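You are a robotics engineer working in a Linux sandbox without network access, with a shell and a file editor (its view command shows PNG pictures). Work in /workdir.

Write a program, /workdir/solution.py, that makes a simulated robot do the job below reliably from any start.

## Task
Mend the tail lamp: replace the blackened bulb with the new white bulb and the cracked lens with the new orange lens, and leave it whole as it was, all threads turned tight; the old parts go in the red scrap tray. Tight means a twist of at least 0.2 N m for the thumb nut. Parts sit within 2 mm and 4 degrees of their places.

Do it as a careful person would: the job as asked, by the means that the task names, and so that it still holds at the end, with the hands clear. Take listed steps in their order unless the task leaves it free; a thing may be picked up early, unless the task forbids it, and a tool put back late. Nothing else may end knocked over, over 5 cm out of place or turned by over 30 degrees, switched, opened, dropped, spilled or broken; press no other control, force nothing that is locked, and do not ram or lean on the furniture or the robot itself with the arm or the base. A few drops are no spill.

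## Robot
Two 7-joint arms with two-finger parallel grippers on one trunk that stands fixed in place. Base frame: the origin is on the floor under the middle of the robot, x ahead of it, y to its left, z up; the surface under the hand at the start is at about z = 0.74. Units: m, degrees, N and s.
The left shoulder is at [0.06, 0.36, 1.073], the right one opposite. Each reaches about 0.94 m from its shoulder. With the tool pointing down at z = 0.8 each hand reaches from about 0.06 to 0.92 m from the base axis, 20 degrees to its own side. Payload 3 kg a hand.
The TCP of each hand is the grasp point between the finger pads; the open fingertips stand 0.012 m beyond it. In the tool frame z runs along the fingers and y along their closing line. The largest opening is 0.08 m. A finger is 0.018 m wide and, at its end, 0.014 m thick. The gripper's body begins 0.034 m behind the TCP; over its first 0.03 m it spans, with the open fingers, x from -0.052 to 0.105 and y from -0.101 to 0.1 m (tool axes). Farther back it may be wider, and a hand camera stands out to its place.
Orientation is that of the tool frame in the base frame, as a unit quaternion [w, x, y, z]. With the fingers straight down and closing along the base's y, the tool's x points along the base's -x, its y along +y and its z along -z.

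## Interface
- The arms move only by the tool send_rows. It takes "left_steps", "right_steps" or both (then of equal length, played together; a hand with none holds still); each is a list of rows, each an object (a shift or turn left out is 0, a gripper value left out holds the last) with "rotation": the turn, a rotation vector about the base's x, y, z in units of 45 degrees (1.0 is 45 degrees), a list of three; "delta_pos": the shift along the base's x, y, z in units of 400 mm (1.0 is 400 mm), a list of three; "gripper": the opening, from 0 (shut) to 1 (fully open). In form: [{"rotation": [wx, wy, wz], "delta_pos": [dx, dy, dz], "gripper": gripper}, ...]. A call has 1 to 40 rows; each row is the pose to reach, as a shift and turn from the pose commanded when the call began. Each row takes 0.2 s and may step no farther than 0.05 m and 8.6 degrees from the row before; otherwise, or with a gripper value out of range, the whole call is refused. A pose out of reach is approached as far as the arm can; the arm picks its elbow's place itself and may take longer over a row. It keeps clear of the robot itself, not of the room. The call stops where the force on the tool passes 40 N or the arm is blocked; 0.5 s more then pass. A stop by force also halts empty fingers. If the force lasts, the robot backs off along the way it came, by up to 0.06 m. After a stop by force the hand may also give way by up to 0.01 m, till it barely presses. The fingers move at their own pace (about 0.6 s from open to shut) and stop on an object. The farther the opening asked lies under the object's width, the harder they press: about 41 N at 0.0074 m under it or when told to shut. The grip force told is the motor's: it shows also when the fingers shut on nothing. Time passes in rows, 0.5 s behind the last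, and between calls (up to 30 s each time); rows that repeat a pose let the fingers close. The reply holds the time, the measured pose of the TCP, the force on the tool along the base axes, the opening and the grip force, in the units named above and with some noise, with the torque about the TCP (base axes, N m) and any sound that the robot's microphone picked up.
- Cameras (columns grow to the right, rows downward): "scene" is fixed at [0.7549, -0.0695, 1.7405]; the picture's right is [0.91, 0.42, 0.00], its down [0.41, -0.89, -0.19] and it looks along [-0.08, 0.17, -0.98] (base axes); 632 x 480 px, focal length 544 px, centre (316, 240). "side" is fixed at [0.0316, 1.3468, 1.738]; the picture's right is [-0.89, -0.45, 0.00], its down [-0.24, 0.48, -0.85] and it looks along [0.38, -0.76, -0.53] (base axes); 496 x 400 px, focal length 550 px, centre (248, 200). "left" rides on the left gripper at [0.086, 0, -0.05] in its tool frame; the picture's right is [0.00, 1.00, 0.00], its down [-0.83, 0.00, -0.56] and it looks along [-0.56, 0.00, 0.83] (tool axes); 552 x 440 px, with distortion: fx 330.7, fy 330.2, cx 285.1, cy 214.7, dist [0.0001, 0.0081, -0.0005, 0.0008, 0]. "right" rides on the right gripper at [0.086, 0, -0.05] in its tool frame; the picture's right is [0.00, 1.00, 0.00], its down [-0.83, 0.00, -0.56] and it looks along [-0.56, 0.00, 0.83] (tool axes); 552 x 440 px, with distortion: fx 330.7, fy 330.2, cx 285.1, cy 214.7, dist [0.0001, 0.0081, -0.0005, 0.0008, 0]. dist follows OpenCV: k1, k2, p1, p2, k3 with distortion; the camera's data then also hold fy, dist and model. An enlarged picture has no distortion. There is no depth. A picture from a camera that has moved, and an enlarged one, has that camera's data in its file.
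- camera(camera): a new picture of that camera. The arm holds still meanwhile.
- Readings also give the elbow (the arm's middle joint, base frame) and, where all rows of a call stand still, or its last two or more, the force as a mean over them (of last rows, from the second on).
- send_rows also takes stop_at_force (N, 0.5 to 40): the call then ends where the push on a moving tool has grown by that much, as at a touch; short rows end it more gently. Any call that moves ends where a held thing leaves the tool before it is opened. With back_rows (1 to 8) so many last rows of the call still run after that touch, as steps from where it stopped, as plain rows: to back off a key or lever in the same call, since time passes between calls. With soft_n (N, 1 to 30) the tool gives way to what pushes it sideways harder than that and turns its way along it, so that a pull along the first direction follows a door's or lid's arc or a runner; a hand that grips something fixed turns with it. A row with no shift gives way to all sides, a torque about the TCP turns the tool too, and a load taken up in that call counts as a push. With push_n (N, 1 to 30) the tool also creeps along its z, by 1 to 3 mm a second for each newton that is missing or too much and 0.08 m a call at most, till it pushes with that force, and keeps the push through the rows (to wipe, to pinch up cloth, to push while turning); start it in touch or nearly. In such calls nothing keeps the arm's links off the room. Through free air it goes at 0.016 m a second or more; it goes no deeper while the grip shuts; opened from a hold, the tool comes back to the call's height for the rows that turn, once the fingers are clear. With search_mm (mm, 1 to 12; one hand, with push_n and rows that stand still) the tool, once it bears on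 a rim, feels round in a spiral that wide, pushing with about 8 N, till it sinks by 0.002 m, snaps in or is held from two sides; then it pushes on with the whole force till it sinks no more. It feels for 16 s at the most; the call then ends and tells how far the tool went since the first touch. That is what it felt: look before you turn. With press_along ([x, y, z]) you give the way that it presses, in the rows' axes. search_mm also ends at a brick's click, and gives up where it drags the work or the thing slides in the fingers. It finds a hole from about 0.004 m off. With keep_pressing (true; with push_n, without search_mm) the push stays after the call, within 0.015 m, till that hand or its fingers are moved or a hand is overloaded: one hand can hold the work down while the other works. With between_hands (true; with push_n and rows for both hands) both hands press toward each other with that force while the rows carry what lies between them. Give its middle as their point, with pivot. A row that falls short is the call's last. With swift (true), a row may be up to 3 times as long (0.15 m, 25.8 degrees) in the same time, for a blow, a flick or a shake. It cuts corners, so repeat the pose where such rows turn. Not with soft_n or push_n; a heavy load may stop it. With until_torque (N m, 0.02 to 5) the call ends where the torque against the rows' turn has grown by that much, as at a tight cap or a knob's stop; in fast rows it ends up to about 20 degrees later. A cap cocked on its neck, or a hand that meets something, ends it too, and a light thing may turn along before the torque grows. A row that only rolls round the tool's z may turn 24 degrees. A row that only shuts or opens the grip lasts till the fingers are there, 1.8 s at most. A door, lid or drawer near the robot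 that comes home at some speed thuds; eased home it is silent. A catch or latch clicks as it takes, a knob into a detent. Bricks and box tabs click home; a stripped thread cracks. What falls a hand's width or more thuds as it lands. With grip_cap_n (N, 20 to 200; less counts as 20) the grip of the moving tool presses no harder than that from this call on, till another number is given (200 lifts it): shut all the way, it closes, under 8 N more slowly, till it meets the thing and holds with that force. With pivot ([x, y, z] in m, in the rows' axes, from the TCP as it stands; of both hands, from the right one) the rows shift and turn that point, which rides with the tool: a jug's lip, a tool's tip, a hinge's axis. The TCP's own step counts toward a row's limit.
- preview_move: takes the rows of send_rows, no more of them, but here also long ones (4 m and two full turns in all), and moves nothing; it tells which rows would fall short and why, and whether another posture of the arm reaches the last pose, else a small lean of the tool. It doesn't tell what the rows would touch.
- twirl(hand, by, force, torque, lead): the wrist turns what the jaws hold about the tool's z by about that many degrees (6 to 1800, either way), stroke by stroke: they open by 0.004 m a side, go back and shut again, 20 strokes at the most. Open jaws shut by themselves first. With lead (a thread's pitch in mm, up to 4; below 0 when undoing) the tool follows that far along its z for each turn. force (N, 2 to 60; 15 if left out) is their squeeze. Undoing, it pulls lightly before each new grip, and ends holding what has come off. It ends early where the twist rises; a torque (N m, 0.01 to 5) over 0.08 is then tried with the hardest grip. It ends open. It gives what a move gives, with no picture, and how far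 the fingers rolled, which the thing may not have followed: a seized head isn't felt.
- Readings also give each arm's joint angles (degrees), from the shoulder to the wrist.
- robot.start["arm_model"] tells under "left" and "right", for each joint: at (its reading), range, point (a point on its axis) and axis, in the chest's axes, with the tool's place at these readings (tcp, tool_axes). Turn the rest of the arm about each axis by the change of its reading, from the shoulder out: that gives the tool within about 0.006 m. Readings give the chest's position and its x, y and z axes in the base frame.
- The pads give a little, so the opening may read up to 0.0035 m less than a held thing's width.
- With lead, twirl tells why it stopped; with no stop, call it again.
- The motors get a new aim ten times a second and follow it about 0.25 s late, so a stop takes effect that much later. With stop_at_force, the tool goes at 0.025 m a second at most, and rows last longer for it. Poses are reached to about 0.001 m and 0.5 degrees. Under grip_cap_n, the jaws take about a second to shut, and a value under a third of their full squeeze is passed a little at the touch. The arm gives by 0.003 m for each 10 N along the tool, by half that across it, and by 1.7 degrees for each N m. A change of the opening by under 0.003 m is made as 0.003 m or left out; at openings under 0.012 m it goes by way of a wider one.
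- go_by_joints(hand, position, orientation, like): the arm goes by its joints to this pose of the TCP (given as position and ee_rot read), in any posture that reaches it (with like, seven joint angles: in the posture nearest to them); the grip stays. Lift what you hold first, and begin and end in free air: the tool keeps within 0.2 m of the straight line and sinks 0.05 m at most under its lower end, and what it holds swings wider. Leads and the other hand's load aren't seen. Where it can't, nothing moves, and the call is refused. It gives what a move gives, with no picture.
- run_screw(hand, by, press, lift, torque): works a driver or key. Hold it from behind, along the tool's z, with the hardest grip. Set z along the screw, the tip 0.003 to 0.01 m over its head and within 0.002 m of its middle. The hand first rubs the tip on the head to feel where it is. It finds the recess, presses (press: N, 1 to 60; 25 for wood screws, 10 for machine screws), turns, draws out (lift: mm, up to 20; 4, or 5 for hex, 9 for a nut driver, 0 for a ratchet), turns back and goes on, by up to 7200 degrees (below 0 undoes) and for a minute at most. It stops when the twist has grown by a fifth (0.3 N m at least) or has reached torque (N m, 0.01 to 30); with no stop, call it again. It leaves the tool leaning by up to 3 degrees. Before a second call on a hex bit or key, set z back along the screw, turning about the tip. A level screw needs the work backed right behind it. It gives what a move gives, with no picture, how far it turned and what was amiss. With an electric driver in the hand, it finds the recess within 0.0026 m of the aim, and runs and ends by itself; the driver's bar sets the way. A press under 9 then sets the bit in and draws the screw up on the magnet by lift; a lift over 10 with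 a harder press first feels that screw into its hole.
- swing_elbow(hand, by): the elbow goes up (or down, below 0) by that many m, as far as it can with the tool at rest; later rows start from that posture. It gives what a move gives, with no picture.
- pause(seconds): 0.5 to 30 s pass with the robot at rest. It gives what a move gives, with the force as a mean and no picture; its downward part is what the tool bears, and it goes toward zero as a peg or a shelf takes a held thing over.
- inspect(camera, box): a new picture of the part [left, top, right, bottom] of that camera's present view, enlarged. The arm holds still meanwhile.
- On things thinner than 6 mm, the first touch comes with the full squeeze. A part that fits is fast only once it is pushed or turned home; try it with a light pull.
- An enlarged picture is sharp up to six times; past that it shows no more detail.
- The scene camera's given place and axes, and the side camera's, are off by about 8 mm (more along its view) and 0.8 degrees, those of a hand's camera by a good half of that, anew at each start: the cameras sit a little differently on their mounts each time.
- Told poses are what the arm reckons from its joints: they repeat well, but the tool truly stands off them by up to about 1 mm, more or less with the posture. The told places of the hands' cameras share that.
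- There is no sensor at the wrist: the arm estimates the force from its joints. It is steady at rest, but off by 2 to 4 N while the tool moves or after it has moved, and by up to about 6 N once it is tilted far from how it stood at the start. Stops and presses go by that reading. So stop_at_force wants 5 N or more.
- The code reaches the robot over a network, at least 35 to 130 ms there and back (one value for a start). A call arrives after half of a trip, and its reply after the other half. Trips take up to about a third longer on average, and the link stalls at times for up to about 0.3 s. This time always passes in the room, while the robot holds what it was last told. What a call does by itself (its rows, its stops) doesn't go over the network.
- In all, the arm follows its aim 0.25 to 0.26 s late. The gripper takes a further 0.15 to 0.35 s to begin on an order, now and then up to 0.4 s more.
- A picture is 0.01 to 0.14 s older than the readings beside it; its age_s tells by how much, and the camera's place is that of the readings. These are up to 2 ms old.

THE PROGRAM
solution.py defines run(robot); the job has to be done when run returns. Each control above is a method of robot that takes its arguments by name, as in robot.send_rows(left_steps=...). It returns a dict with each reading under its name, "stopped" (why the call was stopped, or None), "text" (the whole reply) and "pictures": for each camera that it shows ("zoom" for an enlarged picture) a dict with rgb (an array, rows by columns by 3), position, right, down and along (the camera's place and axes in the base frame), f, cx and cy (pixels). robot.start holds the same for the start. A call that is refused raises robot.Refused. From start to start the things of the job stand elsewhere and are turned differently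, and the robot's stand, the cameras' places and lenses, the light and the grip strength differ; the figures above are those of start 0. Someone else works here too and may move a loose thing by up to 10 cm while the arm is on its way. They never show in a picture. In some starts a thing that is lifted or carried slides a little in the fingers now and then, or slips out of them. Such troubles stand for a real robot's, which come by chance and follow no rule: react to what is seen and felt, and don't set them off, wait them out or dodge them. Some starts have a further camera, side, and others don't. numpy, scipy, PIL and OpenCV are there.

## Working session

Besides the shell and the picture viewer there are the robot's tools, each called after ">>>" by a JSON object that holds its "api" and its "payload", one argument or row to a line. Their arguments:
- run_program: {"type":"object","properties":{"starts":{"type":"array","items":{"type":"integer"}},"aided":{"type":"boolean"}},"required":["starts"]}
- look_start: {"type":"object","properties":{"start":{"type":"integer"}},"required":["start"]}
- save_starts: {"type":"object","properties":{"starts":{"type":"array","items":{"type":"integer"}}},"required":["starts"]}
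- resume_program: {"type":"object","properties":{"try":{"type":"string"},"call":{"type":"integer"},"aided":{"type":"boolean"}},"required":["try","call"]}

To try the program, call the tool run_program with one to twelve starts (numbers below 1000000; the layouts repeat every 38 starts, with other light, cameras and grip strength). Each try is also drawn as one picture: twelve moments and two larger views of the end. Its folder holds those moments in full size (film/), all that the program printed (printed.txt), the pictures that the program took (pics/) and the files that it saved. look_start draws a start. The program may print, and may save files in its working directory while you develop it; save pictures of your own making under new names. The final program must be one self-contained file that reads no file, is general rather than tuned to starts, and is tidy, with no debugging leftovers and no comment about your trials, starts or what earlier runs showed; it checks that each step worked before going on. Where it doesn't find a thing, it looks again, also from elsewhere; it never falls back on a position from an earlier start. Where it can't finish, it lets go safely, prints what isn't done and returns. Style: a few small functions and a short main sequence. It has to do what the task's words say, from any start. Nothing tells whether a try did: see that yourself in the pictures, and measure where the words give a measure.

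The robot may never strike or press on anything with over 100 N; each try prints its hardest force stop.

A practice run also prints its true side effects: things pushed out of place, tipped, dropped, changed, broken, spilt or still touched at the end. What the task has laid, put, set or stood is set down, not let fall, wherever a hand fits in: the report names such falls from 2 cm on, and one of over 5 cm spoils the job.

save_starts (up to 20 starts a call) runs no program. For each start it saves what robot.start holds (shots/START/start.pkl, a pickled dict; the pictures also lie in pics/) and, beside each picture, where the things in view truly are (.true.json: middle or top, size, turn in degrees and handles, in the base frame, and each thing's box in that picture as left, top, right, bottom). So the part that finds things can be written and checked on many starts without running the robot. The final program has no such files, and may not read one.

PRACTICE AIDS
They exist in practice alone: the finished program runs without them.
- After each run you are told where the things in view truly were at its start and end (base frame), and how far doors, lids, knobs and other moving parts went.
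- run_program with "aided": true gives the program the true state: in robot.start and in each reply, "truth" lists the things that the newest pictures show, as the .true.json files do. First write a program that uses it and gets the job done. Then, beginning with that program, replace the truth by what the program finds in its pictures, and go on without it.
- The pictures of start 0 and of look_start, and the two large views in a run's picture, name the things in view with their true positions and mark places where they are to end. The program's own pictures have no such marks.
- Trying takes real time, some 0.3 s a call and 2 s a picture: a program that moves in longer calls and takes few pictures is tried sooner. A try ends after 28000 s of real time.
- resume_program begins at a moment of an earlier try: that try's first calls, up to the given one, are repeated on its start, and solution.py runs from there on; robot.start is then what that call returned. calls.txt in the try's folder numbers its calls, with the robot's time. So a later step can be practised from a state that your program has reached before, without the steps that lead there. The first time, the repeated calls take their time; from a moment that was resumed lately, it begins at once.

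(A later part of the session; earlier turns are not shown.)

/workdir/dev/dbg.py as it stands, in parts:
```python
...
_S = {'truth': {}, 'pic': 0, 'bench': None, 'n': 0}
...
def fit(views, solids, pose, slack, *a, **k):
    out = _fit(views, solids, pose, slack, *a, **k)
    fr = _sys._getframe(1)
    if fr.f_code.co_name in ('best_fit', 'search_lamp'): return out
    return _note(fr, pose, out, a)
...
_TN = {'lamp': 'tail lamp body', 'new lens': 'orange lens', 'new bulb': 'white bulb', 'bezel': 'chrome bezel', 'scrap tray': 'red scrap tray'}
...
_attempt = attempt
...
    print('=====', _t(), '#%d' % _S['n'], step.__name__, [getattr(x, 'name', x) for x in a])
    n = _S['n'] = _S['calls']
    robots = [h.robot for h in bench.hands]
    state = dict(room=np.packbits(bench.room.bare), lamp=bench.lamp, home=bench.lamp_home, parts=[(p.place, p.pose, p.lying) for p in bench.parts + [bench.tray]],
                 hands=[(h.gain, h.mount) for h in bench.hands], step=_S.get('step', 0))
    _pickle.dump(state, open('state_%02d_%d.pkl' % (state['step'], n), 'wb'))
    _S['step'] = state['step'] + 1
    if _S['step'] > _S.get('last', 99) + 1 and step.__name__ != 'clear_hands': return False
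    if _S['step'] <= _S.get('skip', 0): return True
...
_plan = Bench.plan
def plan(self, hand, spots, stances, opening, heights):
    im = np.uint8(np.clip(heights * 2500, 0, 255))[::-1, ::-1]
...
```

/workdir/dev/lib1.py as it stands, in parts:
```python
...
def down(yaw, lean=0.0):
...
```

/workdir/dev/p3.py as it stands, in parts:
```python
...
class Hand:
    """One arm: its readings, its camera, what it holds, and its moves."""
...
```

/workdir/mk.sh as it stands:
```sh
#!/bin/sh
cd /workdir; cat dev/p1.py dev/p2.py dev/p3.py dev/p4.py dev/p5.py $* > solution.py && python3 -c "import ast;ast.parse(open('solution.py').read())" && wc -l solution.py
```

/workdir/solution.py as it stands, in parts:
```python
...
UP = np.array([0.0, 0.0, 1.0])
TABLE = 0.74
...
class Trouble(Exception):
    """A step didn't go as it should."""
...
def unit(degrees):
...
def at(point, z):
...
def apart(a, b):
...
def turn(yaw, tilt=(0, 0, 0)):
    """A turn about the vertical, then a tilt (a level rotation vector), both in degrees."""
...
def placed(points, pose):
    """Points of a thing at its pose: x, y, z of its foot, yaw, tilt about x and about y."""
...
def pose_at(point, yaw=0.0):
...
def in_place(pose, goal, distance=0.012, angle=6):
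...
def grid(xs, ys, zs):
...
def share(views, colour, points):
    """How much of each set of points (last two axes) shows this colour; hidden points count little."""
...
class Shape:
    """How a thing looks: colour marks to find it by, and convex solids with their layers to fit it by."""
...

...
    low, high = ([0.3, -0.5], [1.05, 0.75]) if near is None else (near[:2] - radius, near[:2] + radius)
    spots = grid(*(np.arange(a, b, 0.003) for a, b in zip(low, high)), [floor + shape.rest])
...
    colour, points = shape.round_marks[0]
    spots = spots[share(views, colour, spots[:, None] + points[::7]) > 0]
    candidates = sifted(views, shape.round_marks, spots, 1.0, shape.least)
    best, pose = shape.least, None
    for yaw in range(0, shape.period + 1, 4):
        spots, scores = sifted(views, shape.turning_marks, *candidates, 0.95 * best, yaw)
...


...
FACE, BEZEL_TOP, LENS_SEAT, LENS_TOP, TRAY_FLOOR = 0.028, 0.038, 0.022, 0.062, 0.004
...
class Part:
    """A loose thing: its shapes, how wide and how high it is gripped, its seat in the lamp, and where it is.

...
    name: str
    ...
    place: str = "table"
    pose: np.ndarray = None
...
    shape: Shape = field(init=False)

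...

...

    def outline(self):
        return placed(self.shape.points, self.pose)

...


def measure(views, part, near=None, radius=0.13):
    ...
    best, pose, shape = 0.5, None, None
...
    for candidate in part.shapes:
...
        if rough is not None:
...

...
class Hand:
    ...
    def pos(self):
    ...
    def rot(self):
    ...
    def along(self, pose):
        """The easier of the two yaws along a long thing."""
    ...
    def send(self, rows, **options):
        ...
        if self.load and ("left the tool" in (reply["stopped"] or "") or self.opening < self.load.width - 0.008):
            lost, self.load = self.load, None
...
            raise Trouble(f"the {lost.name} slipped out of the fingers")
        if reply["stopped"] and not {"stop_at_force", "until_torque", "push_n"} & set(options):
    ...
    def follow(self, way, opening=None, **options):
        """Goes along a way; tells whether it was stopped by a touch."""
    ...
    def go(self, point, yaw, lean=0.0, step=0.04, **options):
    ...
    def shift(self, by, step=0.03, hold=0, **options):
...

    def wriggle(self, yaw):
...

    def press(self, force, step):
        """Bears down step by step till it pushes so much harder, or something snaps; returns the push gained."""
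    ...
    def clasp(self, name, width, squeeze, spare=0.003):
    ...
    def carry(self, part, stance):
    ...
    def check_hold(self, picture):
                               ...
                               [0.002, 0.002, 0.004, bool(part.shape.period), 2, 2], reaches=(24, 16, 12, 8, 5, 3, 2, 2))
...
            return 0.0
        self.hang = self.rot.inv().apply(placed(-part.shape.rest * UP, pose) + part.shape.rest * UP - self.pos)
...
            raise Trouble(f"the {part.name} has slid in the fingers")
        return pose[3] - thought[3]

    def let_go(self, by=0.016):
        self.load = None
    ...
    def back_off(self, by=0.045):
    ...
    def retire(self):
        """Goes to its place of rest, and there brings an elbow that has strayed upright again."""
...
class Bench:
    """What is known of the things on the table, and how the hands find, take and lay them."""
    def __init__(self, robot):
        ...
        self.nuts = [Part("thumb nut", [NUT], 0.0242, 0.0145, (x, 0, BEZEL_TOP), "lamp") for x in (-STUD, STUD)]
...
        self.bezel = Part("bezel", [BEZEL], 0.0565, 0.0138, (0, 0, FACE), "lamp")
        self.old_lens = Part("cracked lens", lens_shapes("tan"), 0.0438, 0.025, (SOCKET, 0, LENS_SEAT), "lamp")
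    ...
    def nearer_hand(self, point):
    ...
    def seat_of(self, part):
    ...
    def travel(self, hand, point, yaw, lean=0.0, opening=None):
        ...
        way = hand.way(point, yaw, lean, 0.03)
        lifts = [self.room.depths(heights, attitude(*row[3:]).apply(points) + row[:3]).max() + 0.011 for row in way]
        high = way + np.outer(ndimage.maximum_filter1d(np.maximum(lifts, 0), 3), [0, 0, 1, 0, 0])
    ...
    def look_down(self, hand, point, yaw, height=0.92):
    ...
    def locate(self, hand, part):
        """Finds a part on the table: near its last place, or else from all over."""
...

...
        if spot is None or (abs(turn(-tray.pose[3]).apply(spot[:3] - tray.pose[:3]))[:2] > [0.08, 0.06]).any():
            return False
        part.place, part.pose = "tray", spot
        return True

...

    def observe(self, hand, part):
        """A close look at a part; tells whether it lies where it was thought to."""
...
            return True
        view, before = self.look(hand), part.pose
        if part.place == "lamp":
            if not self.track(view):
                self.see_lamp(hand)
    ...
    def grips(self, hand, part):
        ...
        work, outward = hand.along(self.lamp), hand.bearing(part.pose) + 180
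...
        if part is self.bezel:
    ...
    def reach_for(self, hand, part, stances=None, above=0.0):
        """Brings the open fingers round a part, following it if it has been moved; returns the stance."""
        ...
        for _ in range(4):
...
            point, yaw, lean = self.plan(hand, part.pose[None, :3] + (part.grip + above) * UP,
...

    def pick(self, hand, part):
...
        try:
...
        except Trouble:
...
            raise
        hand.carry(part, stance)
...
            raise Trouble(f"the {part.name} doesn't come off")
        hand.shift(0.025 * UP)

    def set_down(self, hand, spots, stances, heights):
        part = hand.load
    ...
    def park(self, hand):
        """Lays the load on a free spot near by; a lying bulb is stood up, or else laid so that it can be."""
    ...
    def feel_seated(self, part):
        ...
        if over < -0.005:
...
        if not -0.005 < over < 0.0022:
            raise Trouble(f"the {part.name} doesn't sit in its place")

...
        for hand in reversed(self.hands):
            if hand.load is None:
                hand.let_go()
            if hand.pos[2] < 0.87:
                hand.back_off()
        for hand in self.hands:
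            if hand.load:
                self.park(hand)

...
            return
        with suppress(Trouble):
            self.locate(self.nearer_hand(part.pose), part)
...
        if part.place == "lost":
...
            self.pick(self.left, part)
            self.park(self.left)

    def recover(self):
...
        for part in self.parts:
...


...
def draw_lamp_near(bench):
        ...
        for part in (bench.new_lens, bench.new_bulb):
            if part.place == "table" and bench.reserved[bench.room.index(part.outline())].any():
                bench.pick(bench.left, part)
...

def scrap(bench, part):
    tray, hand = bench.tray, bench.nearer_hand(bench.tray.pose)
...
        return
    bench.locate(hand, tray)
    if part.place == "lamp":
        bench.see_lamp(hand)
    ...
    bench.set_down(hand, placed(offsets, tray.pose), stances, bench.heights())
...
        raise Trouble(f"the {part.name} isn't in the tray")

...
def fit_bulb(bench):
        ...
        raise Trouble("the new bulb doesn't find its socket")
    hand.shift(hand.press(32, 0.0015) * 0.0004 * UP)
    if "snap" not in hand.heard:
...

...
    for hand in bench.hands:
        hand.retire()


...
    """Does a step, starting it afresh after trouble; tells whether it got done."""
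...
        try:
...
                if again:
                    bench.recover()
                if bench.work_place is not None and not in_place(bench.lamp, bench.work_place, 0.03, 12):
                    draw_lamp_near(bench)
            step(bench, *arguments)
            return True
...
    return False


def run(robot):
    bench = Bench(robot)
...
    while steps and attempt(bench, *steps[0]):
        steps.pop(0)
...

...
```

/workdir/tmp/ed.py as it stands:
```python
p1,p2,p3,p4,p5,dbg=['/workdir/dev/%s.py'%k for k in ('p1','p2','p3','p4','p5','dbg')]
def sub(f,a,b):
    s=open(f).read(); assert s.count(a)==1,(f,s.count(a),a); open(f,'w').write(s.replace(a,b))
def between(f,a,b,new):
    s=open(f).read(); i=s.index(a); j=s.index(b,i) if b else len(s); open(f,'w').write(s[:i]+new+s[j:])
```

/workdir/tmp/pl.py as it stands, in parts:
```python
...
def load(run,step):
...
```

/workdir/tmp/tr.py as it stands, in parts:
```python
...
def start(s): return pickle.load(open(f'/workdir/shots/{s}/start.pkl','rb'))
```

>>> {"api": "resume_program", "payload": {
  "try": "024_start15",
  "call": 377,
  "aided": true
}}

```text
start 15: the program ran to its end; ended at 1255 s after 186 calls; force stops 0; side effects: none; picture: runs/026_start15/film.png
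truly, at the start (base frame, m): tail lamp body middle [0.713, 0.055, 0.766], turned -26.0 degrees; orange lens middle [0.735, 0.2, 0.76], turned 34.0 degrees; red lens middle [0.713, 0.055, 0.782], turned -26.0 degrees; white lens middle [0.769, 0.027, 0.782], turned -26.0 degrees; chrome bezel middle [0.713, 0.055, 0.773], turned -26.0 degrees; white bulb middle [0.926, 0.31, 0.751], turned 107.0 degrees; thumb nut middle [0.618, 0.101, 0.786], turned -26.0 degrees; thumb nut middle [0.809, 0.008, 0.786], turned -26.0 degrees; cracked lens middle [0.657, 0.082, 0.782], turned -26.0 degrees; red scrap tray inside top [0.77, -0.155, 0.744], turned -90.0 degrees; red scrap tray middle [0.77, -0.155, 0.755], turned -90.0 degrees
truly, at the end (base frame, m): tail lamp body middle [0.648, 0.091, 0.766], turned -64.0 degrees; orange lens middle [0.621, 0.147, 0.782], turned 104.0 degrees; red lens middle [0.648, 0.091, 0.782], turned -76.0 degrees; white lens middle [0.674, 0.036, 0.782], turned -76.0 degrees; chrome bezel middle [0.648, 0.091, 0.773], turned -64.0 degrees; thumb nut middle [0.586, 0.28, 0.747], turned -89.0 degrees; thumb nut middle [0.572, -0.025, 0.747], turned -10.0 degrees; blackened bulb middle [0.761, -0.112, 0.766], turned -85.0 degrees; cracked lens middle [0.77, -0.171, 0.764], turned 0.0 degrees; red scrap tray inside top [0.77, -0.155, 0.744], turned -90.0 degrees
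l wriggle<fit_bezel<attempt [0.6515 0.0862 0.8078] [-63.9  -0.4] F [-2.6, 8.1, 3.1] Tz 0.07 w 0.0564 j3 6  
1196.6 #546 l wriggle<fit_bezel<attempt [0.6513 0.0877 0.8079] [-64.3  -0.3] F [-3.1, -0.2, 2.5] Tz -0.11 w 0.0564 j3 6  
1201.5 #547 l wriggle<fit_bezel<attempt [0.647  0.0883 0.8082] [-64.3  -0. ] F [3.2, 0.0, 1.2] Tz -0.08 w 0.0564 j3 6  
1206.1 #548 l wriggle<fit_bezel<attempt [0.6496 0.0879 0.8074] [-63.9  -0.5] F [-1.6, 3.3, 4.0] Tz 0.07 w 0.0564 j3 6  
1207.8 #549 l shift<touch_down<fit_bezel [0.649  0.0878 0.7981] [-64.1   0.1] F [-0.5, 0.9, 0.1] Tz 0.09 w 0.0564 j3 6 stopped in row 6 (left hand): the force on the tool changed by as much 
1212.7 #550 l wriggle<fit_bezel<attempt [0.6504 0.0854 0.7955] [-64.1   0.2] F [-1.1, 5.6, -2.5] Tz 0.06 w 0.0564 j3 6  
1217.7 #551 l wriggle<fit_bezel<attempt [0.6508 0.0868 0.7955] [-64.1   0.3] F [-2.8, -2.9, -2.3] Tz 0.07 w 0.0564 j3 7  
1222.6 #552 l wriggle<fit_bezel<attempt [0.6467 0.0899 0.7954] [-64.1   0.4] F [2.6, 3.0, -2.9] Tz -0.08 w 0.0564 j3 6  
1227.1 #553 l wriggle<fit_bezel<attempt [0.6484 0.0882 0.7951] [-63.8  -0.1] F [-4.4, 4.8, -1.6] Tz 0.14 w 0.0564 j3 6  
1228.1 #554 l shift<touch_down<fit_bezel [0.6491 0.0885 0.7949] [-63.8   0.1] F [-2.8, 5.0, -2.8] Tz 0.01 w 0.0564 j3 6 stopped in row 2 (left hand): the force on the tool changed by as much 
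1233.1 #555 l wriggle<fit_bezel<attempt [0.6502 0.0843 0.7923] [-64.3  -0.1] F [-1.9, 4.2, -3.3] Tz -0.12 w 0.0564 j3 7  
1238.0 #556 l wriggle<fit_bezel<attempt [0.6503 0.087  0.7923] [-64.3   0.3] F [-3.4, -3.5, -0.5] Tz 0.1 w 0.0564 j3 7  
1243.0 #557 l wriggle<fit_bezel<attempt [0.6468 0.0901 0.7925] [-64.4   0.1] F [3.9, 1.8, -0.2] Tz 0.03 w 0.0564 j3 7  
1247.5 #558 l wriggle<fit_bezel<attempt [0.6484 0.0887 0.7921] [-64.1  -0.2] F [-4.5, 4.6, -0.8] Tz 0.16 w 0.0564 j3 7  
1248.7 #559 l shift<touch_down<fit_bezel [0.6496 0.0885 0.7912] [-64.5  -0. ] F [-1.7, 2.6, -2.4] Tz 0.03 w 0.0564 j3 7 stopped in row 3 (left hand): the force on the tool changed by as much 
TRIAL 11 lamp [0.651, 0.09] -65.0 bezel tilt 0 off [-1.5 -2.4] 1.0 over [27.2 16.  12.8  9.1] [-64.5  -0. ]
1249.9 #560 l grip<let_go<release [0.6497 0.0873 0.7915] [-64.5   0.1] F [-2.0, 1.8, -1.3] Tz 0.03 w 0.0724 j3 7  
1250.8 #561 l shift<back_off<release [0.6493 0.0877 0.8366] [-64.5  -0. ] F [-2.2, 1.3, -0.5] Tz 0.04 w 0.0724 j3 8  
===== 1250.8 #561 screw_on ['thumb nut']
===== 1250.8 #561 <lambda> []
===== 1254.7 #563 <lambda> []
Not done: screw_on, screw_on, put_lamp_back
```

```bash
cd /workdir; grep -E "FIRST|TRIAL|^fit_bezel" runs/026_start15/printed.txt | sed 's/  */ /g'
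```

```text
FIRST 0.02391991962603024
TRIAL 0 lamp [0.657, 0.083] -64.0 bezel tilt 2 off [-0.6 -1.4] 0.9 over [25.1 -0.1] [-63.3 0.4]
TRIAL 1 lamp [0.657, 0.084] -64.0 bezel tilt 1 off [-0.8 1.8] 0.9 over [24.8 1.3] [-62.9 -0.4]
TRIAL 2 lamp [0.658, 0.086] -63.0 bezel tilt 1 off [-2.8 0.2] -0.2 over [25.2 -0.1] [-63.1 -0.1]
TRIAL 3 lamp [0.656, 0.089] -63.0 bezel tilt 0 off [1.5 0. ] -0.2 over [0.1] [-63.1 -0. ]
TRIAL 4 lamp [0.656, 0.089] -63.0 bezel tilt 0 off [-0.3 -2. ] -0.9 over [23.5 8.8 0.3] [-64.1 -0.4]
TRIAL 5 lamp [0.654, 0.09] -64.0 bezel tilt 1 off [ 2.5 -1.2] 0.1 over [24.4 13.1 0.5] [-64. -0.1]
TRIAL 6 lamp [0.653, 0.088] -64.0 bezel tilt 1 off [-1.5 -0.1] 0.6 over [-0.1] [-63.6 0.4]
TRIAL 7 lamp [0.653, 0.088] -64.0 bezel tilt 1 off [-2. 0.3] -0.1 over [24.9 -0.4] [-63.8 0.1]
TRIAL 8 lamp [0.652, 0.088] -64.0 bezel tilt 0 off [-1.1 2.6] -0.2 over [24.1 4.1 2.4] [-64.2 0.2]
TRIAL 9 lamp [0.652, 0.091] -64.0 bezel tilt 0 off [-1.1 1. ] -0.5 over [27.2 16.9 3.2 2.6] [-64.5 0.2]
TRIAL 10 lamp [0.651, 0.092] -65.0 bezel tilt 0 off [ 1.8 -0.8] -0.4 over [27.3 3.4 2.5 2.7] [-65.1 0.1]
TRIAL 11 lamp [0.651, 0.09] -65.0 bezel tilt 0 off [-1.5 -2.4] 1.0 over [27.2 16. 12.8 9.1] [-64.5 -0. ]
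```

```bash
cd /workdir && cat > tmp/e.py <<'E'
exec(open('/workdir/tmp/ed.py').read())
between(p3,"    def wriggle(self","    def press(self",'''    def wriggle(self, yaw):
        """Bears lightly on what it touches and feels round in a spiral, outward and in again."""
        spiral = [0.004 * np.sin(np.pi * k / 88) * unit(45 * k) - 0.003 * UP for k in range(89)]
        self.follow(np.array([[*(self.pos + offset), yaw, 0.0] for offset in spiral]))

''')
between(p3,"        if matched > 0.45:\n            self.hang","    def let_go",'''        if matched < 0.45:
            return 0.0
        self.hang = self.rot.inv().apply(placed(-part.shape.rest * UP, pose) + part.shape.rest * UP - self.pos)
        if thought[2] - pose[2] > 0.003 or np.hypot(*pose[4:]) > 4:
            raise Trouble(f"the {part.name} has slid in the fingers")
        return pose[3] - thought[3]

''')
# twins
sub(p2,'''def find(views, shape, near=None, radius=0.13, floor=TABLE):
    """The pose at which the shape's marks best match the pictures, or None."""''','''def find(views, shape, near=None, radius=0.13, floor=TABLE, taken=None):
    """The pose at which the shape's marks best match the pictures, away from a place that is taken; or None."""''')
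sub(p2,'''    colour, points = shape.round_marks[0]
    spots = spots[share''','''    if taken is not None:
        spots = spots[apart(spots.T, taken) > 0.018]
    colour, points = shape.round_marks[0]
    spots = spots[share''')
sub(p3,'''    pose: np.ndarray = None
''','''    pose: np.ndarray = None
    twin: "Part" = None
''')
sub(p3,'''    for candidate in part.shapes:
        rough = find(views, candidate, near, radius)''','''    taken = part.twin.pose if part.twin and part.twin.place == "table" else None
    for candidate in part.shapes:
        rough = find(views, candidate, near, radius, taken=taken)''')
sub(p4,'''        self.bezel = Part(''','''        self.nuts[0].twin, self.nuts[1].twin = self.nuts[::-1]
        self.bezel = Part(''')
sub(p3,'''    """A loose thing: its shapes, how wide and how high it is gripped, its seat in the lamp, and where it is."""''','''    """A loose thing: its shapes, how wide and how high it is gripped, its seat in the lamp, and where it is.

    Its place is "lamp" (in its seat), "astray" (loose on the lamp), "table", "tray", "hand" or "lost"."""''')
sub(p3,'''            lost, self.load = self.load, None
            lost.place, lost.pose = "lost", pose_at(at(self.pos, TABLE), lost.pose[3])
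''','''            lost, self.load = self.load, None
            lost.lose(self.pos)
''')
sub(p3,'''        return placed(self.shape.points, self.pose)

''','''        return placed(self.shape.points, self.pose)

    def lose(self, near):
        self.place, self.pose = "lost", pose_at(at(near, TABLE), self.pose[3])

''')
sub(p4,'''            part.place, part.pose = "lost", pose_at(at(seat, TABLE))
''','''            part.lose(seat)
''')
sub(p4,".max() + 0.008 for row in way]",".max() + 0.011 for row in way]")
sub(p4,'''    def observe(self, hand, part):
        """A close look at a part; tells whether it lies where it was thought to."""
''','''    def in_tray(self, part):
        """Looks into the tray for a part, and notes where it lies there."""
        tray, looks = self.tray, Shape(part.shape.round_marks[:1], [], least=0.6, rest=min(part.shape.rest, 0.02))
        spot = find([self.locate(self.nearer_hand(tray.pose), tray)], looks, tray.pose, 0.09, TABLE + TRAY_FLOOR)
        if spot is None or (abs(turn(-tray.pose[3]).apply(spot[:3] - tray.pose[:3]))[:2] > [0.08, 0.06]).any():
            return False
        part.place, part.pose = "tray", spot
        return True

    def search_lamp(self, part):
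        """Looks from two sides for a part that has fallen on the lamp."""
        hand, shape, lowest = self.left, part.shapes[0], self.seat_of(part)[2]
        views = [self.look_down(hand, part.pose, hand.along(self.lamp) + angle, 0.9) for angle in (-50, 50)]
        (colour, marks), steps = shape.round_marks[0], 0.008 * np.arange(-4, 5)
        spots, best = at(part.pose, lowest) + grid(steps, steps, [0.0, 0.01, 0.02]), 0.25
        for spot in spots[share(views, colour, spots[:, None] + marks) > 0.4]:
            pose, _, matched = fit(views, shape.solids, pose_at(spot, self.lamp[3]), [0.004] * 3 + [2 * bool(shape.period), 3, 3])
            score = matched * share(views, colour, placed(marks, pose)) * (pose[2] > lowest - 0.005)
            if score > best:
                best, part.shape, part.place, part.pose = score, shape, "astray", pose_at(at(pose, max(pose[2], lowest)), pose[3])

    def observe(self, hand, part):
        """A close look at a part; tells whether it lies where it was thought to."""
        if part.place in ("astray", "tray"):
            return True
''')
sub(p4,'''        if part.place == "lamp":
            return {(work, 0.0): 0.0}''','''        if part.place in ("lamp", "astray"):
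            return {(hand.along(part.pose), 0.0): 0.0}''')
sub(p4,'''"lamp" if part.place == "lamp" else None)''','''"lamp" if part.place in ("lamp", "astray") else None)''')
between(p4,"    def pick(self","    def set_down",'''    def pick(self, hand, part):
        stance, place = self.reach_for(hand, part), part.place
        try:
            hand.clasp(part.name, part.width, 200 if part is self.bezel else 28, 0.022 if len(part.shapes) > 1 else 0.003)
        except Trouble:
            part.lose(part.pose)
            raise
        hand.carry(part, stance)
        if place != "table" and hand.shift(0.02 * UP, 0.004, stop_at_force=8)["stopped"]:
            hand.load, part.place = None, place
            raise Trouble(f"the {part.name} doesn't come off")
        hand.shift(0.025 * UP)

''')
between(p4,"    def recover(self",None,'''    def free_hands(self):
        """A load is laid down, anything else is let go."""
        for hand in reversed(self.hands):
            if hand.load is None:
                hand.let_go()
            if hand.pos[2] < 0.87:
                hand.back_off()
        for hand in self.hands:
            if hand.load:
                self.park(hand)

    def retrieve(self, part):
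        """Looks for a fallen part in the tray, on the table and on the lamp; from there it is taken down."""
        part.lose(part.pose)
        if apart(part.pose, self.tray.pose) < 0.15 and self.in_tray(part):
            return
        with suppress(Trouble):
            self.locate(self.nearer_hand(part.pose), part)
        if part.place == "lost" and apart(part.pose, self.lamp) < 0.16:
            self.search_lamp(part)
        if part.place == "lost":
            raise Trouble(f"the {part.name} has fallen and isn't to be seen")
        if part.place == "astray":
            self.pick(self.left, part)
            self.park(self.left)

    def recover(self):
        self.free_hands()
        for part in self.parts:
            if part.place in ("lost", "astray"):
                self.retrieve(part)
''')
between(p5,"def in_tray(","    bench.locate(hand, tray)\n    if part.place",'''def scrap(bench, part):
    tray, hand = bench.tray, bench.nearer_hand(bench.tray.pose)
    if part.place == "tray":
        return
''')
sub(p5,'''    if not in_tray(bench, hand, part):
        part.place = "lost"
''','''    if not bench.in_tray(part):
        part.lose(part.pose)
''')
sub(p5,'''if part.place == "lost" or part.place == "table" and bench''','''if part.place == "table" and bench''')
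sub(p4,'''        elif part.place == "lost" or part.pose is None:
            self.locate(hand, part)
''','')
sub(p5,"hand.press(28, 0.0015)","hand.press(32, 0.0015)")
between(p5,"def attempt(",None,'''def clear_hands(bench):
    bench.free_hands()
    for hand in bench.hands:
        hand.retire()


def attempt(bench, task, step, *arguments):
    """Does a step, starting it afresh after trouble; tells whether it got done."""
    for again in range(7):
        try:
            if again and step is not clear_hands:
                bench.recover()
                if bench.work_place is not None and not in_place(bench.lamp, bench.work_place, 0.03, 12):
                    draw_lamp_near(bench)
            step(bench, *arguments)
            return True
        except Exception as trouble:
            print(f"Trying to {task}: {trouble}")
    return False


def run(robot):
    bench = Bench(robot)
    steps = [("find the things", survey),
             ("bring the lamp within reach", draw_lamp_near),
             *(("undo a thumb nut", unscrew, nut) for nut in bench.nuts),
             ("take off the bezel", take_off_bezel),
             ("scrap the cracked lens", scrap, bench.old_lens),
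             ("loosen the blackened bulb", loosen_bulb),
             ("scrap the blackened bulb", scrap, bench.old_bulb),
             ("fit the new bulb", fit_bulb),
             ("fit the new lens", fit_lens),
             ("put the bezel back", fit_bezel),
             *(("screw a thumb nut tight", screw_on, nut) for nut in bench.nuts),
             ("put the lamp back", put_lamp_back)]
    while steps and attempt(bench, *steps[0]):
        steps.pop(0)
    attempt(bench, "clear the hands", clear_hands)
    print("Not done: " + "; ".join(step[0] for step in steps) if steps else "The tail lamp is mended.")
''')
sub(p5,'''            if again and step is not clear_hands:
                bench.recover()
                if bench.work_place is not None and not in_place(bench.lamp, bench.work_place, 0.03, 12):
                    draw_lamp_near(bench)
''','''            if step is not clear_hands:
                if again:
                    bench.recover()
                if bench.work_place is not None and not in_place(bench.lamp, bench.work_place, 0.03, 12):
                    draw_lamp_near(bench)
''')
sub(dbg,"def attempt(bench, step, *a):","def attempt(bench, task, step, *a):")
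sub(dbg,"step.__name__ != '<lambda>'","step.__name__ != 'clear_hands'")
sub(dbg,"    return _attempt(bench, step, *a)","    return _attempt(bench, task, step, *a)")
sub(dbg,"_plan = Bench.plan\n","""_print = print
def print(*a, **k):
    _print(*a, **k)
    if isinstance(a[0], str) and a[0].startswith('Trying') and not isinstance(_sys.exc_info()[1], Trouble):
        import traceback; _print('CRASH', traceback.format_exc())
_plan = Bench.plan
""")
sub(dbg,"('best_fit', '<listcomp>', '<genexpr>')","('best_fit', 'search_lamp')")
E
python3 tmp/e.py && ./mk.sh dev/dbg.py && python3 -m pyflakes solution.py 2>&1 | head; sed -n '/def search_lamp/,/def observe/p;/def reach_for/,/def set_down/p' solution.py
```

```text
1449 solution.py
python3.13: No module named pyflakes
    def search_lamp(self, part):
        """Looks from two sides for a part that has fallen on the lamp."""
        hand, shape, lowest = self.left, part.shapes[0], self.seat_of(part)[2]
        views = [self.look_down(hand, part.pose, hand.along(self.lamp) + angle, 0.9) for angle in (-50, 50)]
        (colour, marks), steps = shape.round_marks[0], 0.008 * np.arange(-4, 5)
        spots, best = at(part.pose, lowest) + grid(steps, steps, [0.0, 0.01, 0.02]), 0.25
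        for spot in spots[share(views, colour, spots[:, None] + marks) > 0.4]:
            pose, _, matched = fit(views, shape.solids, pose_at(spot, self.lamp[3]), [0.004] * 3 + [2 * bool(shape.period), 3, 3])
            score = matched * share(views, colour, placed(marks, pose)) * (pose[2] > lowest - 0.005)
            if score > best:
                best, part.shape, part.place, part.pose = score, shape, "astray", pose_at(at(pose, max(pose[2], lowest)), pose[3])

    def observe(self, hand, part):
    def reach_for(self, hand, part, stances=None, above=0.0):
        """Brings the open fingers round a part, following it if it has been moved; returns the stance."""
        if part.place == "lamp":
            part.pose = self.seat_of(part)
        opening = min(0.078, part.width + 0.018)
        for _ in range(4):
            heights = self.heights(part, "lamp" if part.place in ("lamp", "astray") else None)
            point, yaw, lean = self.plan(hand, part.pose[None, :3] + (part.grip + above) * UP,
                                         stances or self.grips(hand, part), opening, heights)
            if part.lying and abs(np.sin(np.radians(yaw - part.pose[3]))) > 0.2:
                opening = 0.075
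            self.travel(hand, point + 0.05 * UP, yaw, lean * (lean != TIP_FROM), opening)
            turned = yaw - part.pose[3]
            if self.observe(hand, part) and apart(hand.pos, point) < 0.01:
                point = part.pose[:3] + (part.grip + above) * UP
                yaw = part.pose[3] + turned if part.shape.period else yaw
                self.lower(hand, point, yaw, lean, part.name)
                return yaw, lean
        raise Trouble(f"the {part.name} doesn't stay in one place")

    @staticmethod
    def lower(hand, point, yaw, lean, name):
        hand.settle(at(point, hand.pos[2]), yaw, lean)
        if hand.go(point + 0.002 * UP, yaw, lean, step=0.01, stop_at_force=8):
            raise Trouble(f"the hand met something on its way to the {name}")
        if np.linalg.norm(hand.pos - point) > 0.006:
            raise Trouble(f"the hand doesn't reach the {name}")
        hand.go(point, yaw, lean)

    def pick(self, hand, part):
        stance, place = self.reach_for(hand, part), part.place
        try:
            hand.clasp(part.name, part.width, 200 if part is self.bezel else 28, 0.022 if len(part.shapes) > 1 else 0.003)
        except Trouble:
            part.lose(part.pose)
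            raise
        hand.carry(part, stance)
        if place != "table" and hand.shift(0.02 * UP, 0.004, stop_at_force=8)["stopped"]:
            hand.load, part.place = None, place
            raise Trouble(f"the {part.name} doesn't come off")
        hand.shift(0.025 * UP)

    def set_down(self, hand, spots, stances, heights):
```

```bash
cd /workdir && ls shots | wc -l; python3 - <<'E'
import pickle
modes={0:0.018,1:0.018,3:0.04,4:0.04}
d={tuple(round(x,2) for x in pickle.load(open(f'shots/{s}/start.pkl','rb'))['left_position']):v for s,v in modes.items()}
print(d)
for s in (31,36,6,7,9,10,11,12): print(s,pickle.load(open(f'shots/{s}/start.pkl','rb'))['left_position'])
open('dev/x3.py','w').write('''
_DROP = %r
_send2 = Hand.send
def send2(self, rows, **o):
    r = _send2(self, rows, **o); b = _S['bench']
    if 'drop' not in _S:
        _S['drop'] = next((v for k, v in _DROP.items() if np.linalg.norm(np.array(k) - self.robot.start['left_position']) < 0.01), None); _S['dropped'] = set()
    if _S['drop'] and self.load is not None and (self.load, _S['step']) not in _S['dropped'] and _S['step'] > 2:
        p, seat = self.pos + self.rot.apply(self.hang), b.seat_of(self.load)
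        if apart(p, seat) < 0.006 and p[2] - seat[2] > min(_S['drop'], 0.025 if _S['step'] > 8 or 'nut' in self.load.name else 1):
            _S['dropped'].add((self.load, _S['step'])); print('FORCED DROP', self.load.name, round(p[2] - seat[2], 3))
            _send2(self, [(np.zeros(3), np.zeros(3), self.opening + 0.005)] * 3); self.shift(0.03 * UP)
            lost, self.load = self.load, None; lost.lose(self.pos); raise Trouble('dropped on purpose')
    return r
Hand.send = send2
_sl = Bench.search_lamp
def search_lamp(self, part):
    _sl(self, part); tn = _TN.get(part.name, part.name); t = _S['truth'].get(tn) or min(_S['truth']['nuts'], key=lambda t: apart(t['centre'], part.pose))
    print('SEARCHED', part.name, part.place, part.pose[:4], 'seat', self.seat_of(part)[:3], 'true', t['centre'], t['yaw'], t['tilt'])
Bench.search_lamp = search_lamp
''' % d)
E
./mk.sh dev/dbg.py dev/x3.py
```

```text
38
{(0.53, 0.29, 1.02): 0.018, (0.46, 0.31, 0.99): 0.018, (0.56, 0.35, 1.01): 0.04, (0.55, 0.3, 1.01): 0.04}
31 [0.5356, 0.278, 1.0331]
36 [0.4304, 0.4231, 1.0817]
6 [0.631, 0.2886, 1.017]
7 [0.4695, 0.399, 1.0519]
9 [0.4527, 0.3201, 1.043]
10 [0.5267, 0.2354, 1.0033]
11 [0.5139, 0.3513, 1.0185]
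12 [0.4721, 0.2506, 1.0302]
1469 solution.py
```

>>> {"api": "run_program", "payload": {
  "starts": [0,1,3,4,31,36,6,7,9,10,11,12],
  "aided": true
}}

```text
start 0: the program ran to its end; ended at 854 s after 451 calls; force stops 0; side effects: none; picture: runs/027_start0/film.png
truly, at the start (base frame, m): tail lamp body middle [0.711, 0.13, 0.766], turned -76.0 degrees; orange lens middle [0.578, 0.418, 0.76], turned 21.0 degrees; red lens middle [0.711, 0.13, 0.782], turned -76.0 degrees; white lens middle [0.726, 0.07, 0.782], turned -76.0 degrees; chrome bezel middle [0.711, 0.13, 0.773], turned -76.0 degrees; white bulb middle [0.54, 0.19, 0.751], turned -178.0 degrees; thumb nut middle [0.685, 0.233, 0.786], turned -76.0 degrees; thumb nut middle [0.737, 0.028, 0.786], turned -76.0 degrees; cracked lens middle [0.696, 0.191, 0.782], turned -76.0 degrees; red scrap tray inside top [0.72, -0.155, 0.744], turned -90.0 degrees; red scrap tray middle [0.72, -0.155, 0.755], turned -90.0 degrees; drilled block middle [0.74, 0.435, 0.749], turned -90.0 degrees
truly, at the end (base frame, m): tail lamp body middle [0.65, 0.083, 0.766], turned -66.0 degrees; orange lens middle [0.578, 0.418, 0.76], turned 21.0 degrees; red lens middle [0.65, 0.084, 0.782], turned -65.0 degrees; white lens middle [0.675, 0.027, 0.782], turned -66.0 degrees; chrome bezel middle [0.675, 0.296, 0.745], turned -66.0 degrees; white bulb middle [0.503, -0.099, 0.751], turned 150.0 degrees; thumb nut middle [0.555, 0.267, 0.747], turned -64.0 degrees; thumb nut middle [0.51, -0.036, 0.747], turned -65.0 degrees; cracked lens middle [0.624, 0.14, 0.782], turned -65.0 degrees; red scrap tray inside top [0.72, -0.155, 0.744], turned -90.0 degrees; drilled block middle [0.74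, 0.435, 0.749], turned -90.0 degrees
 m 0.00 moved [0. 0. 0.] ('ERR', [-62.2, 135.3], 0.782, -65.0, 0) 
 833.4 #434 l send2<travel<look_round [0.5804 0.4494 1.1206] [ -0.  -19.8] F [-1.4, 0.5, -1.6] Tz -0.12 w 0.0795 j3 -19  
 835.4 #436 l send2<travel<look_round [0.6799 0.3302 1.1192] [  0.3 -10.2] F [-0.2, -0.2, -2.6] Tz -0.13 w 0.0795 j3 -13  
 837.9 #438 l send2<travel<look_round [0.5603 0.1207 1.1207] [ -0.3 -21.6] F [1.3, 1.2, -0.9] Tz -0.14 w 0.0795 j3 -4  
 839.0 #440 l send2<go<retire [0.5318 0.1727 1.1196] [ -0.3 -21.7] F [-0.8, 0.3, -1.4] Tz -0.02 w 0.0795 j3 -5  
 841.1 #441 l send2<go<retire [0.4002 0.4205 1.0403] [-0.1 -0. ] F [-0.2, 0.0, -0.5] Tz -0.16 w 0.0795 j3 -22  
 841.1 #442 by joints left [12.5, -37.3, -22.0, 156.2, -15.3, 59.9, 2.4] -> [-4.0, -34.9, -5.7, 156.5, -4.1, 58.3, -6.6] None
 845.8 #443 r send2<travel<look_round [ 0.6196 -0.0801  1.1208] [-0.2 -9.8] F [-0.8, -1.0, 1.1] Tz 0.09 w 0.0795 j3 39  
 848.5 #445 r send2<travel<look_round [ 0.5798 -0.3495  1.119 ] [  0.3 -20.3] F [0.4, -0.4, -1.9] Tz 0.01 w 0.0795 j3 28  
 848.5 #446    fit measure cracked lens [0.7363 0.5103 0.74  ] [0. 0. 0.] m 0.40 moved [0. 1. 0.] ('ERR', [112.3, 370.3], 0.782, -65.0, 0) 
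 848.5 #446    fit measure cracked lens [0.7344 0.3577 0.74  ] [0. 0. 0.] m 0.43 moved [-3.6 -0.3  0. ] ('ERR', [110.4, 217.7], 0.782, -65.0, 0) 
 848.5 #446    fit measure cracked lens [0.7429 0.3544 0.74  ] [0. 0. 0.] m 0.47 moved [14.8  2.8  0. ] ('ERR', [118.9, 214.4], 0.782, -65.0, 0) 
 848.5 #446    fit measure cracked lens [ 0.51   -0.0365  0.74  ] [0. 0. 0.] m 0.00 moved [0. 0. 0.] ('ERR', [-114.0, -176.5], 0.782, -65.0, 0) 
Trying to scrap the cracked lens: the cracked lens isn't to be seen
=====  848.5 #446 clear_hands []
 849.7 #447 r send2<grip<let_go [ 0.5798 -0.3495  1.1188] [  0.3 -20.3] F [-0.1, -1.3, -1.5] Tz 0.04 w 0.0795 j3 28  
 850.5 #448 l send2<grip<let_go [0.4003 0.4197 1.0403] [ 0. -0.] F [-3.5, -0.8, -0.5] Tz -0.1 w 0.0795 j3 -5  
 851.5 #449 r send2<go<retire [ 0.5244 -0.3721  1.119 ] [  0.2 -20.3] F [-0.4, -1.8, -0.7] Tz 0.03 w 0.0795 j3 26  
 852.8 #450 r send2<go<retire [ 0.3992 -0.4201  1.0398] [0.3 0.5] F [-0.2, -0.1, 0.4] Tz 0.17 w 0.0795 j3 18  
 852.8 #451 by joints right [-28.5, -36.9, 18.2, 156.8, 12.4, 58.8, -20.5] -> [-4.5, -34.9, -5.4, 156.7, -3.7, 58.2, -7.2] None
Not done: scrap the cracked lens; loosen the blackened bulb; scrap the blackened bulb; fit the new bulb; fit the new lens; put the bezel back; screw a thumb nut tight; screw a thumb nut tight; put the lamp back

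start 1: the program ran to its end; ended at 988 s after 510 calls; force stops 0; side effects: none; picture: runs/027_start1/film.png
truly, at the start (base frame, m): tail lamp body middle [0.643, 0.118, 0.766], turned -106.0 degrees; orange lens middle [0.529, 0.319, 0.76], turned 11.0 degrees; red lens middle [0.643, 0.118, 0.782], turned -106.0 degrees; white lens middle [0.626, 0.058, 0.782], turned -106.0 degrees; chrome bezel middle [0.643, 0.118, 0.773], turned -106.0 degrees; white bulb middle [0.632, 0.356, 0.751], turned -73.0 degrees; thumb nut middle [0.672, 0.22, 0.786], turned -106.0 degrees; thumb nut middle [0.614, 0.016, 0.786], turned -106.0 degrees; cracked lens middle [0.66, 0.177, 0.782], turned -106.0 degrees; red scrap tray inside top [0.67, -0.155, 0.744], turned -90.0 degrees; drilled block middle [0.69, 0.435, 0.749], turned -90.0 degrees; red scrap tray middle [0.67, -0.155, 0.755], turned -90.0 degrees
truly, at the end (base frame, m): tail lamp body middle [0.607, 0.09, 0.766], turned -106.0 degrees; orange lens middle [0.529, 0.319, 0.76], turned 11.0 degrees; red lens middle [0.607, 0.091, 0.782], turned -107.0 degrees; white lens middle [0.59, 0.031, 0.782], turned -107.0 degrees; chrome bezel middle [0.586, 0.491, 0.745], turned -106.0 degrees; white bulb middle [0.632, 0.356, 0.751], turned -73.0 degrees; thumb nut middle [0.616, 0.592, 0.757], turned -111.0 degrees; thumb nut middle [0.465, -0.08, 0.747], turned -115.0 degrees; cracked lens middle [0.624, 0.15, 0.786], turned -106.0 degrees; red scrap tray inside top [0.67, -0.155, 0.744], turned -90.0 degrees; drilled block middle [0.69, 0.435, 0.749], turned -90.0 degrees
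[0.5306 0.1726 1.1196] [ -0.4 -21.9] F [-0.4, -0.4, -2.6] Tz -0.05 w 0.0796 j3 -14  
 966.7 #495 l send2<go<retire [0.4005 0.4201 1.0404] [ 0. -0.] F [0.4, 0.0, -2.1] Tz 0.03 w 0.0796 j3 -26  
 966.7 #496 by joints left [17.2, -38.4, -26.4, 155.9, -18.4, 60.8, 5.1] -> [-4.3, -34.8, -5.6, 156.5, -3.9, 58.4, -6.8] None
 971.5 #497 r send2<travel<look_round [ 0.6193 -0.0804  1.1202] [-0.4 -9.8] F [-0.7, 0.5, 0.4] Tz -0.1 w 0.08 j3 31  
 974.3 #499 r send2<travel<look_round [ 0.581  -0.3495  1.1198] [  0.3 -20. ] F [1.0, 3.0, 1.0] Tz 0.04 w 0.08 j3 20  
 974.3 #500    fit measure cracked lens [0.6875 0.5145 0.74  ] [0. 0. 0.] m 0.39 moved [0.7 2.7 0. ] ('ERR', [63.5, 364.5], 0.786, -106.0, 8) 
 974.3 #500    fit measure cracked lens [0.6882 0.5088 0.74  ] [0. 0. 0.] m 0.31 moved [-0.3 -0.7  0. ] ('ERR', [64.2, 358.8], 0.786, -106.0, 8) 
 974.3 #500    fit measure cracked lens [0.5277 0.3195 0.74  ] [0. 0. 0.] m 1.00 moved [ 0.7 -1.5  0. ] ('ERR', [-96.3, 169.5], 0.786, -106.0, 8) 
 975.6 #501 r send2<go<retire [ 0.5246 -0.3713  1.12  ] [  0.2 -20. ] F [1.3, 1.1, -0.9] Tz -0.04 w 0.08 j3 18  
 977.0 #502 r send2<go<retire [ 0.3998 -0.4204  1.0395] [0.3 0.2] F [1.6, 0.8, 1.5] Tz -0.06 w 0.08 j3 12  
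 978.8 #503 l send2<travel<look_down [0.4727 0.3234 0.9498] [-4.9 -0. ] F [-1.6, -0.6, -0.2] Tz -0.08 w 0.0796 j3 1  
 978.8 #504    fit measure cracked lens [0.6692 0.5073 0.74  ] [0. 0. 0.] m 0.27 moved [-3.5 -3.6  0. ] ('ERR', [45.2, 357.3], 0.786, -106.0, 8) 
 981.8 #505 l send2<travel<look_down [0.523  0.3756 0.9499] [-85.    0.3] F [-1.6, -0.6, -0.4] Tz -0.05 w 0.0796 j3 -8  
 981.8 #506    fit measure cracked lens [0.6923 0.3628 0.74  ] [0. 0. 0.] m 0.18 moved [1.7 0.4 0. ] ('ERR', [68.3, 212.8], 0.786, -106.0, 8) 
Trying to scrap the cracked lens: the cracked lens isn't to be seen
=====  981.8 #506 clear_hands []
 982.8 #507 r send2<grip<let_go [ 0.4005 -0.4202  1.0398] [0.3 0. ] F [1.2, 1.3, 0.6] Tz -0.13 w 0.08 j3 12  
 983.6 #508 l send2<grip<let_go [0.5229 0.3755 0.95  ] [-84.7   0.3] F [-1.6, -0.5, -0.4] Tz -0.06 w 0.0796 j3 -8  
 984.6 #509 l send2<go<retire [0.4664 0.3952 0.9505] [-84.7   0.2] F [-0.3, 0.0, -1.9] Tz 0.02 w 0.0796 j3 -10  
 987.5 #510 l send2<go<retire [0.3997 0.4201 1.0395] [0.1 0.2] F [-1.8, -0.2, 0.0] Tz -0.08 w 0.0796 j3 1  
Not done: scrap the cracked lens; loosen the blackened bulb; scrap the blackened bulb; fit the new bulb; fit the new lens; put the bezel back; screw a thumb nut tight; screw a thumb nut tight; put the lamp back

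start 3: the program ran to its end; ended at 835 s after 443 calls; force stops 0; side effects: none; picture: runs/027_start3/film.png
truly, at the start (base frame, m): tail lamp body middle [0.631, 0.151, 0.766], turned -152.0 degrees; orange lens middle [0.744, 0.328, 0.76], turned 5.0 degrees; red lens middle [0.631, 0.151, 0.782], turned -152.0 degrees; white lens middle [0.576, 0.122, 0.782], turned -152.0 degrees; chrome bezel middle [0.631, 0.151, 0.773], turned -152.0 degrees; white bulb middle [0.534, 0.477, 0.751], turned -25.0 degrees; thumb nut middle [0.725, 0.2, 0.786], turned -152.0 degrees; thumb nut middle [0.537, 0.101, 0.786], turned -152.0 degrees; cracked lens middle [0.686, 0.179, 0.782], turned -152.0 degrees; red scrap tray inside top [0.62, -0.105, 0.744], turned -90.0 degrees; red scrap tray middle [0.62, -0.105, 0.755], turned -90.0 degrees; drilled block middle [0.64, 0.485, 0.749], turned -90.0 degrees; tail lamp leaflet middle [0.908, 0.175, 0.873], turned -84.0 degrees
truly, at the end (base frame, m): tail lamp body middle [0.569, 0.124, 0.766], turned -115.0 degrees; orange lens middle [0.744, 0.328, 0.76], turned 5.0 degrees; red lens middle [0.568, 0.124, 0.782], turned -116.0 degrees; white lens middle [0.542, 0.068, 0.782], turned -118.0 degrees; chrome bezel middle [0.48, 0.31, 0.745], turned -90.0 degrees; white bulb middle [0.534, 0.477, 0.751], turned -25.0 degrees; thumb nut middle [0.481, 0.416, 0.757], turned -92.0 degrees; thumb nut middle [0.434, -0.08, 0.747], turned -130.0 degrees; blackened bulb middle [0.596, 0.18, 0.769], turned -112.0 degrees; cracked lens middle [0.638, -0.076, 0.764], turned 33.0 degrees; red scrap tray inside top [0.62, -0.105, 0.744], turned -90.0 degrees; drilled block middle [0.64, 0.485, 0.749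], turned -90.0 degrees
] ('ERR', [-0.3, -0.5], 0.755, -90.0, 0) 
Trying to scrap the blackened bulb: the right hand finds no room or doesn't reach
 822.3 #428 r send2<grip<let_go [ 0.569  -0.1289  0.9502] [24.4 -0.3] F [1.0, -0.4, 0.3] Tz 0.12 w 0.0799 j3 14  
 823.1 #429 l send2<grip<let_go [0.4002 0.4206 1.0401] [ 0.1 -0.1] F [-1.1, -1.0, -0.6] Tz -0.09 w 0.0799 j3 11  
 823.9 #430 r send2<travel<look_down [ 0.5696 -0.1283  0.95  ] [24.4  0.1] F [0.9, 0.0, 0.6] Tz 0.14 w 0.0799 j3 14  
 823.9 #431    fit measure scrap tray [ 0.62   -0.1055  0.74  ] [89.8  0.   0. ] m 0.95 moved [-1.5 -1.8  0. ] ('ERR', [-0.0, -0.5], 0.755, -90.0, 0) 
Trying to scrap the blackened bulb: the right hand finds no room or doesn't reach
 824.8 #432 r send2<grip<let_go [ 0.5696 -0.1282  0.9501] [24.4  0.1] F [0.8, 0.0, 0.6] Tz 0.13 w 0.0799 j3 14  
 825.7 #433 l send2<grip<let_go [0.4001 0.4206 1.0401] [ 0.1 -0.1] F [-1.2, -0.9, -0.6] Tz -0.1 w 0.0799 j3 11  
 826.5 #434 r send2<travel<look_down [ 0.5696 -0.1282  0.95  ] [24.4  0.1] F [0.8, 0.1, 0.6] Tz 0.13 w 0.0799 j3 14  
 826.5 #435    fit measure scrap tray [ 0.62   -0.1056  0.74  ] [89.8  0.   0. ] m 0.93 moved [-1.6 -1.6  0. ] ('ERR', [-0.0, -0.6], 0.755, -90.0, 0) 
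Trying to scrap the blackened bulb: the right hand finds no room or doesn't reach
 827.5 #436 r send2<grip<let_go [ 0.5696 -0.1282  0.95  ] [24.4  0.1] F [0.9, 0.0, 0.5] Tz 0.11 w 0.0799 j3 14  
 828.2 #437 l send2<grip<let_go [0.4001 0.4206 1.0401] [ 0.1 -0.1] F [-1.2, -1.0, -0.6] Tz -0.09 w 0.0799 j3 11  
 829.0 #438 r send2<travel<look_down [ 0.5696 -0.1282  0.95  ] [24.4  0.1] F [0.9, 0.0, 0.5] Tz 0.13 w 0.0799 j3 14  
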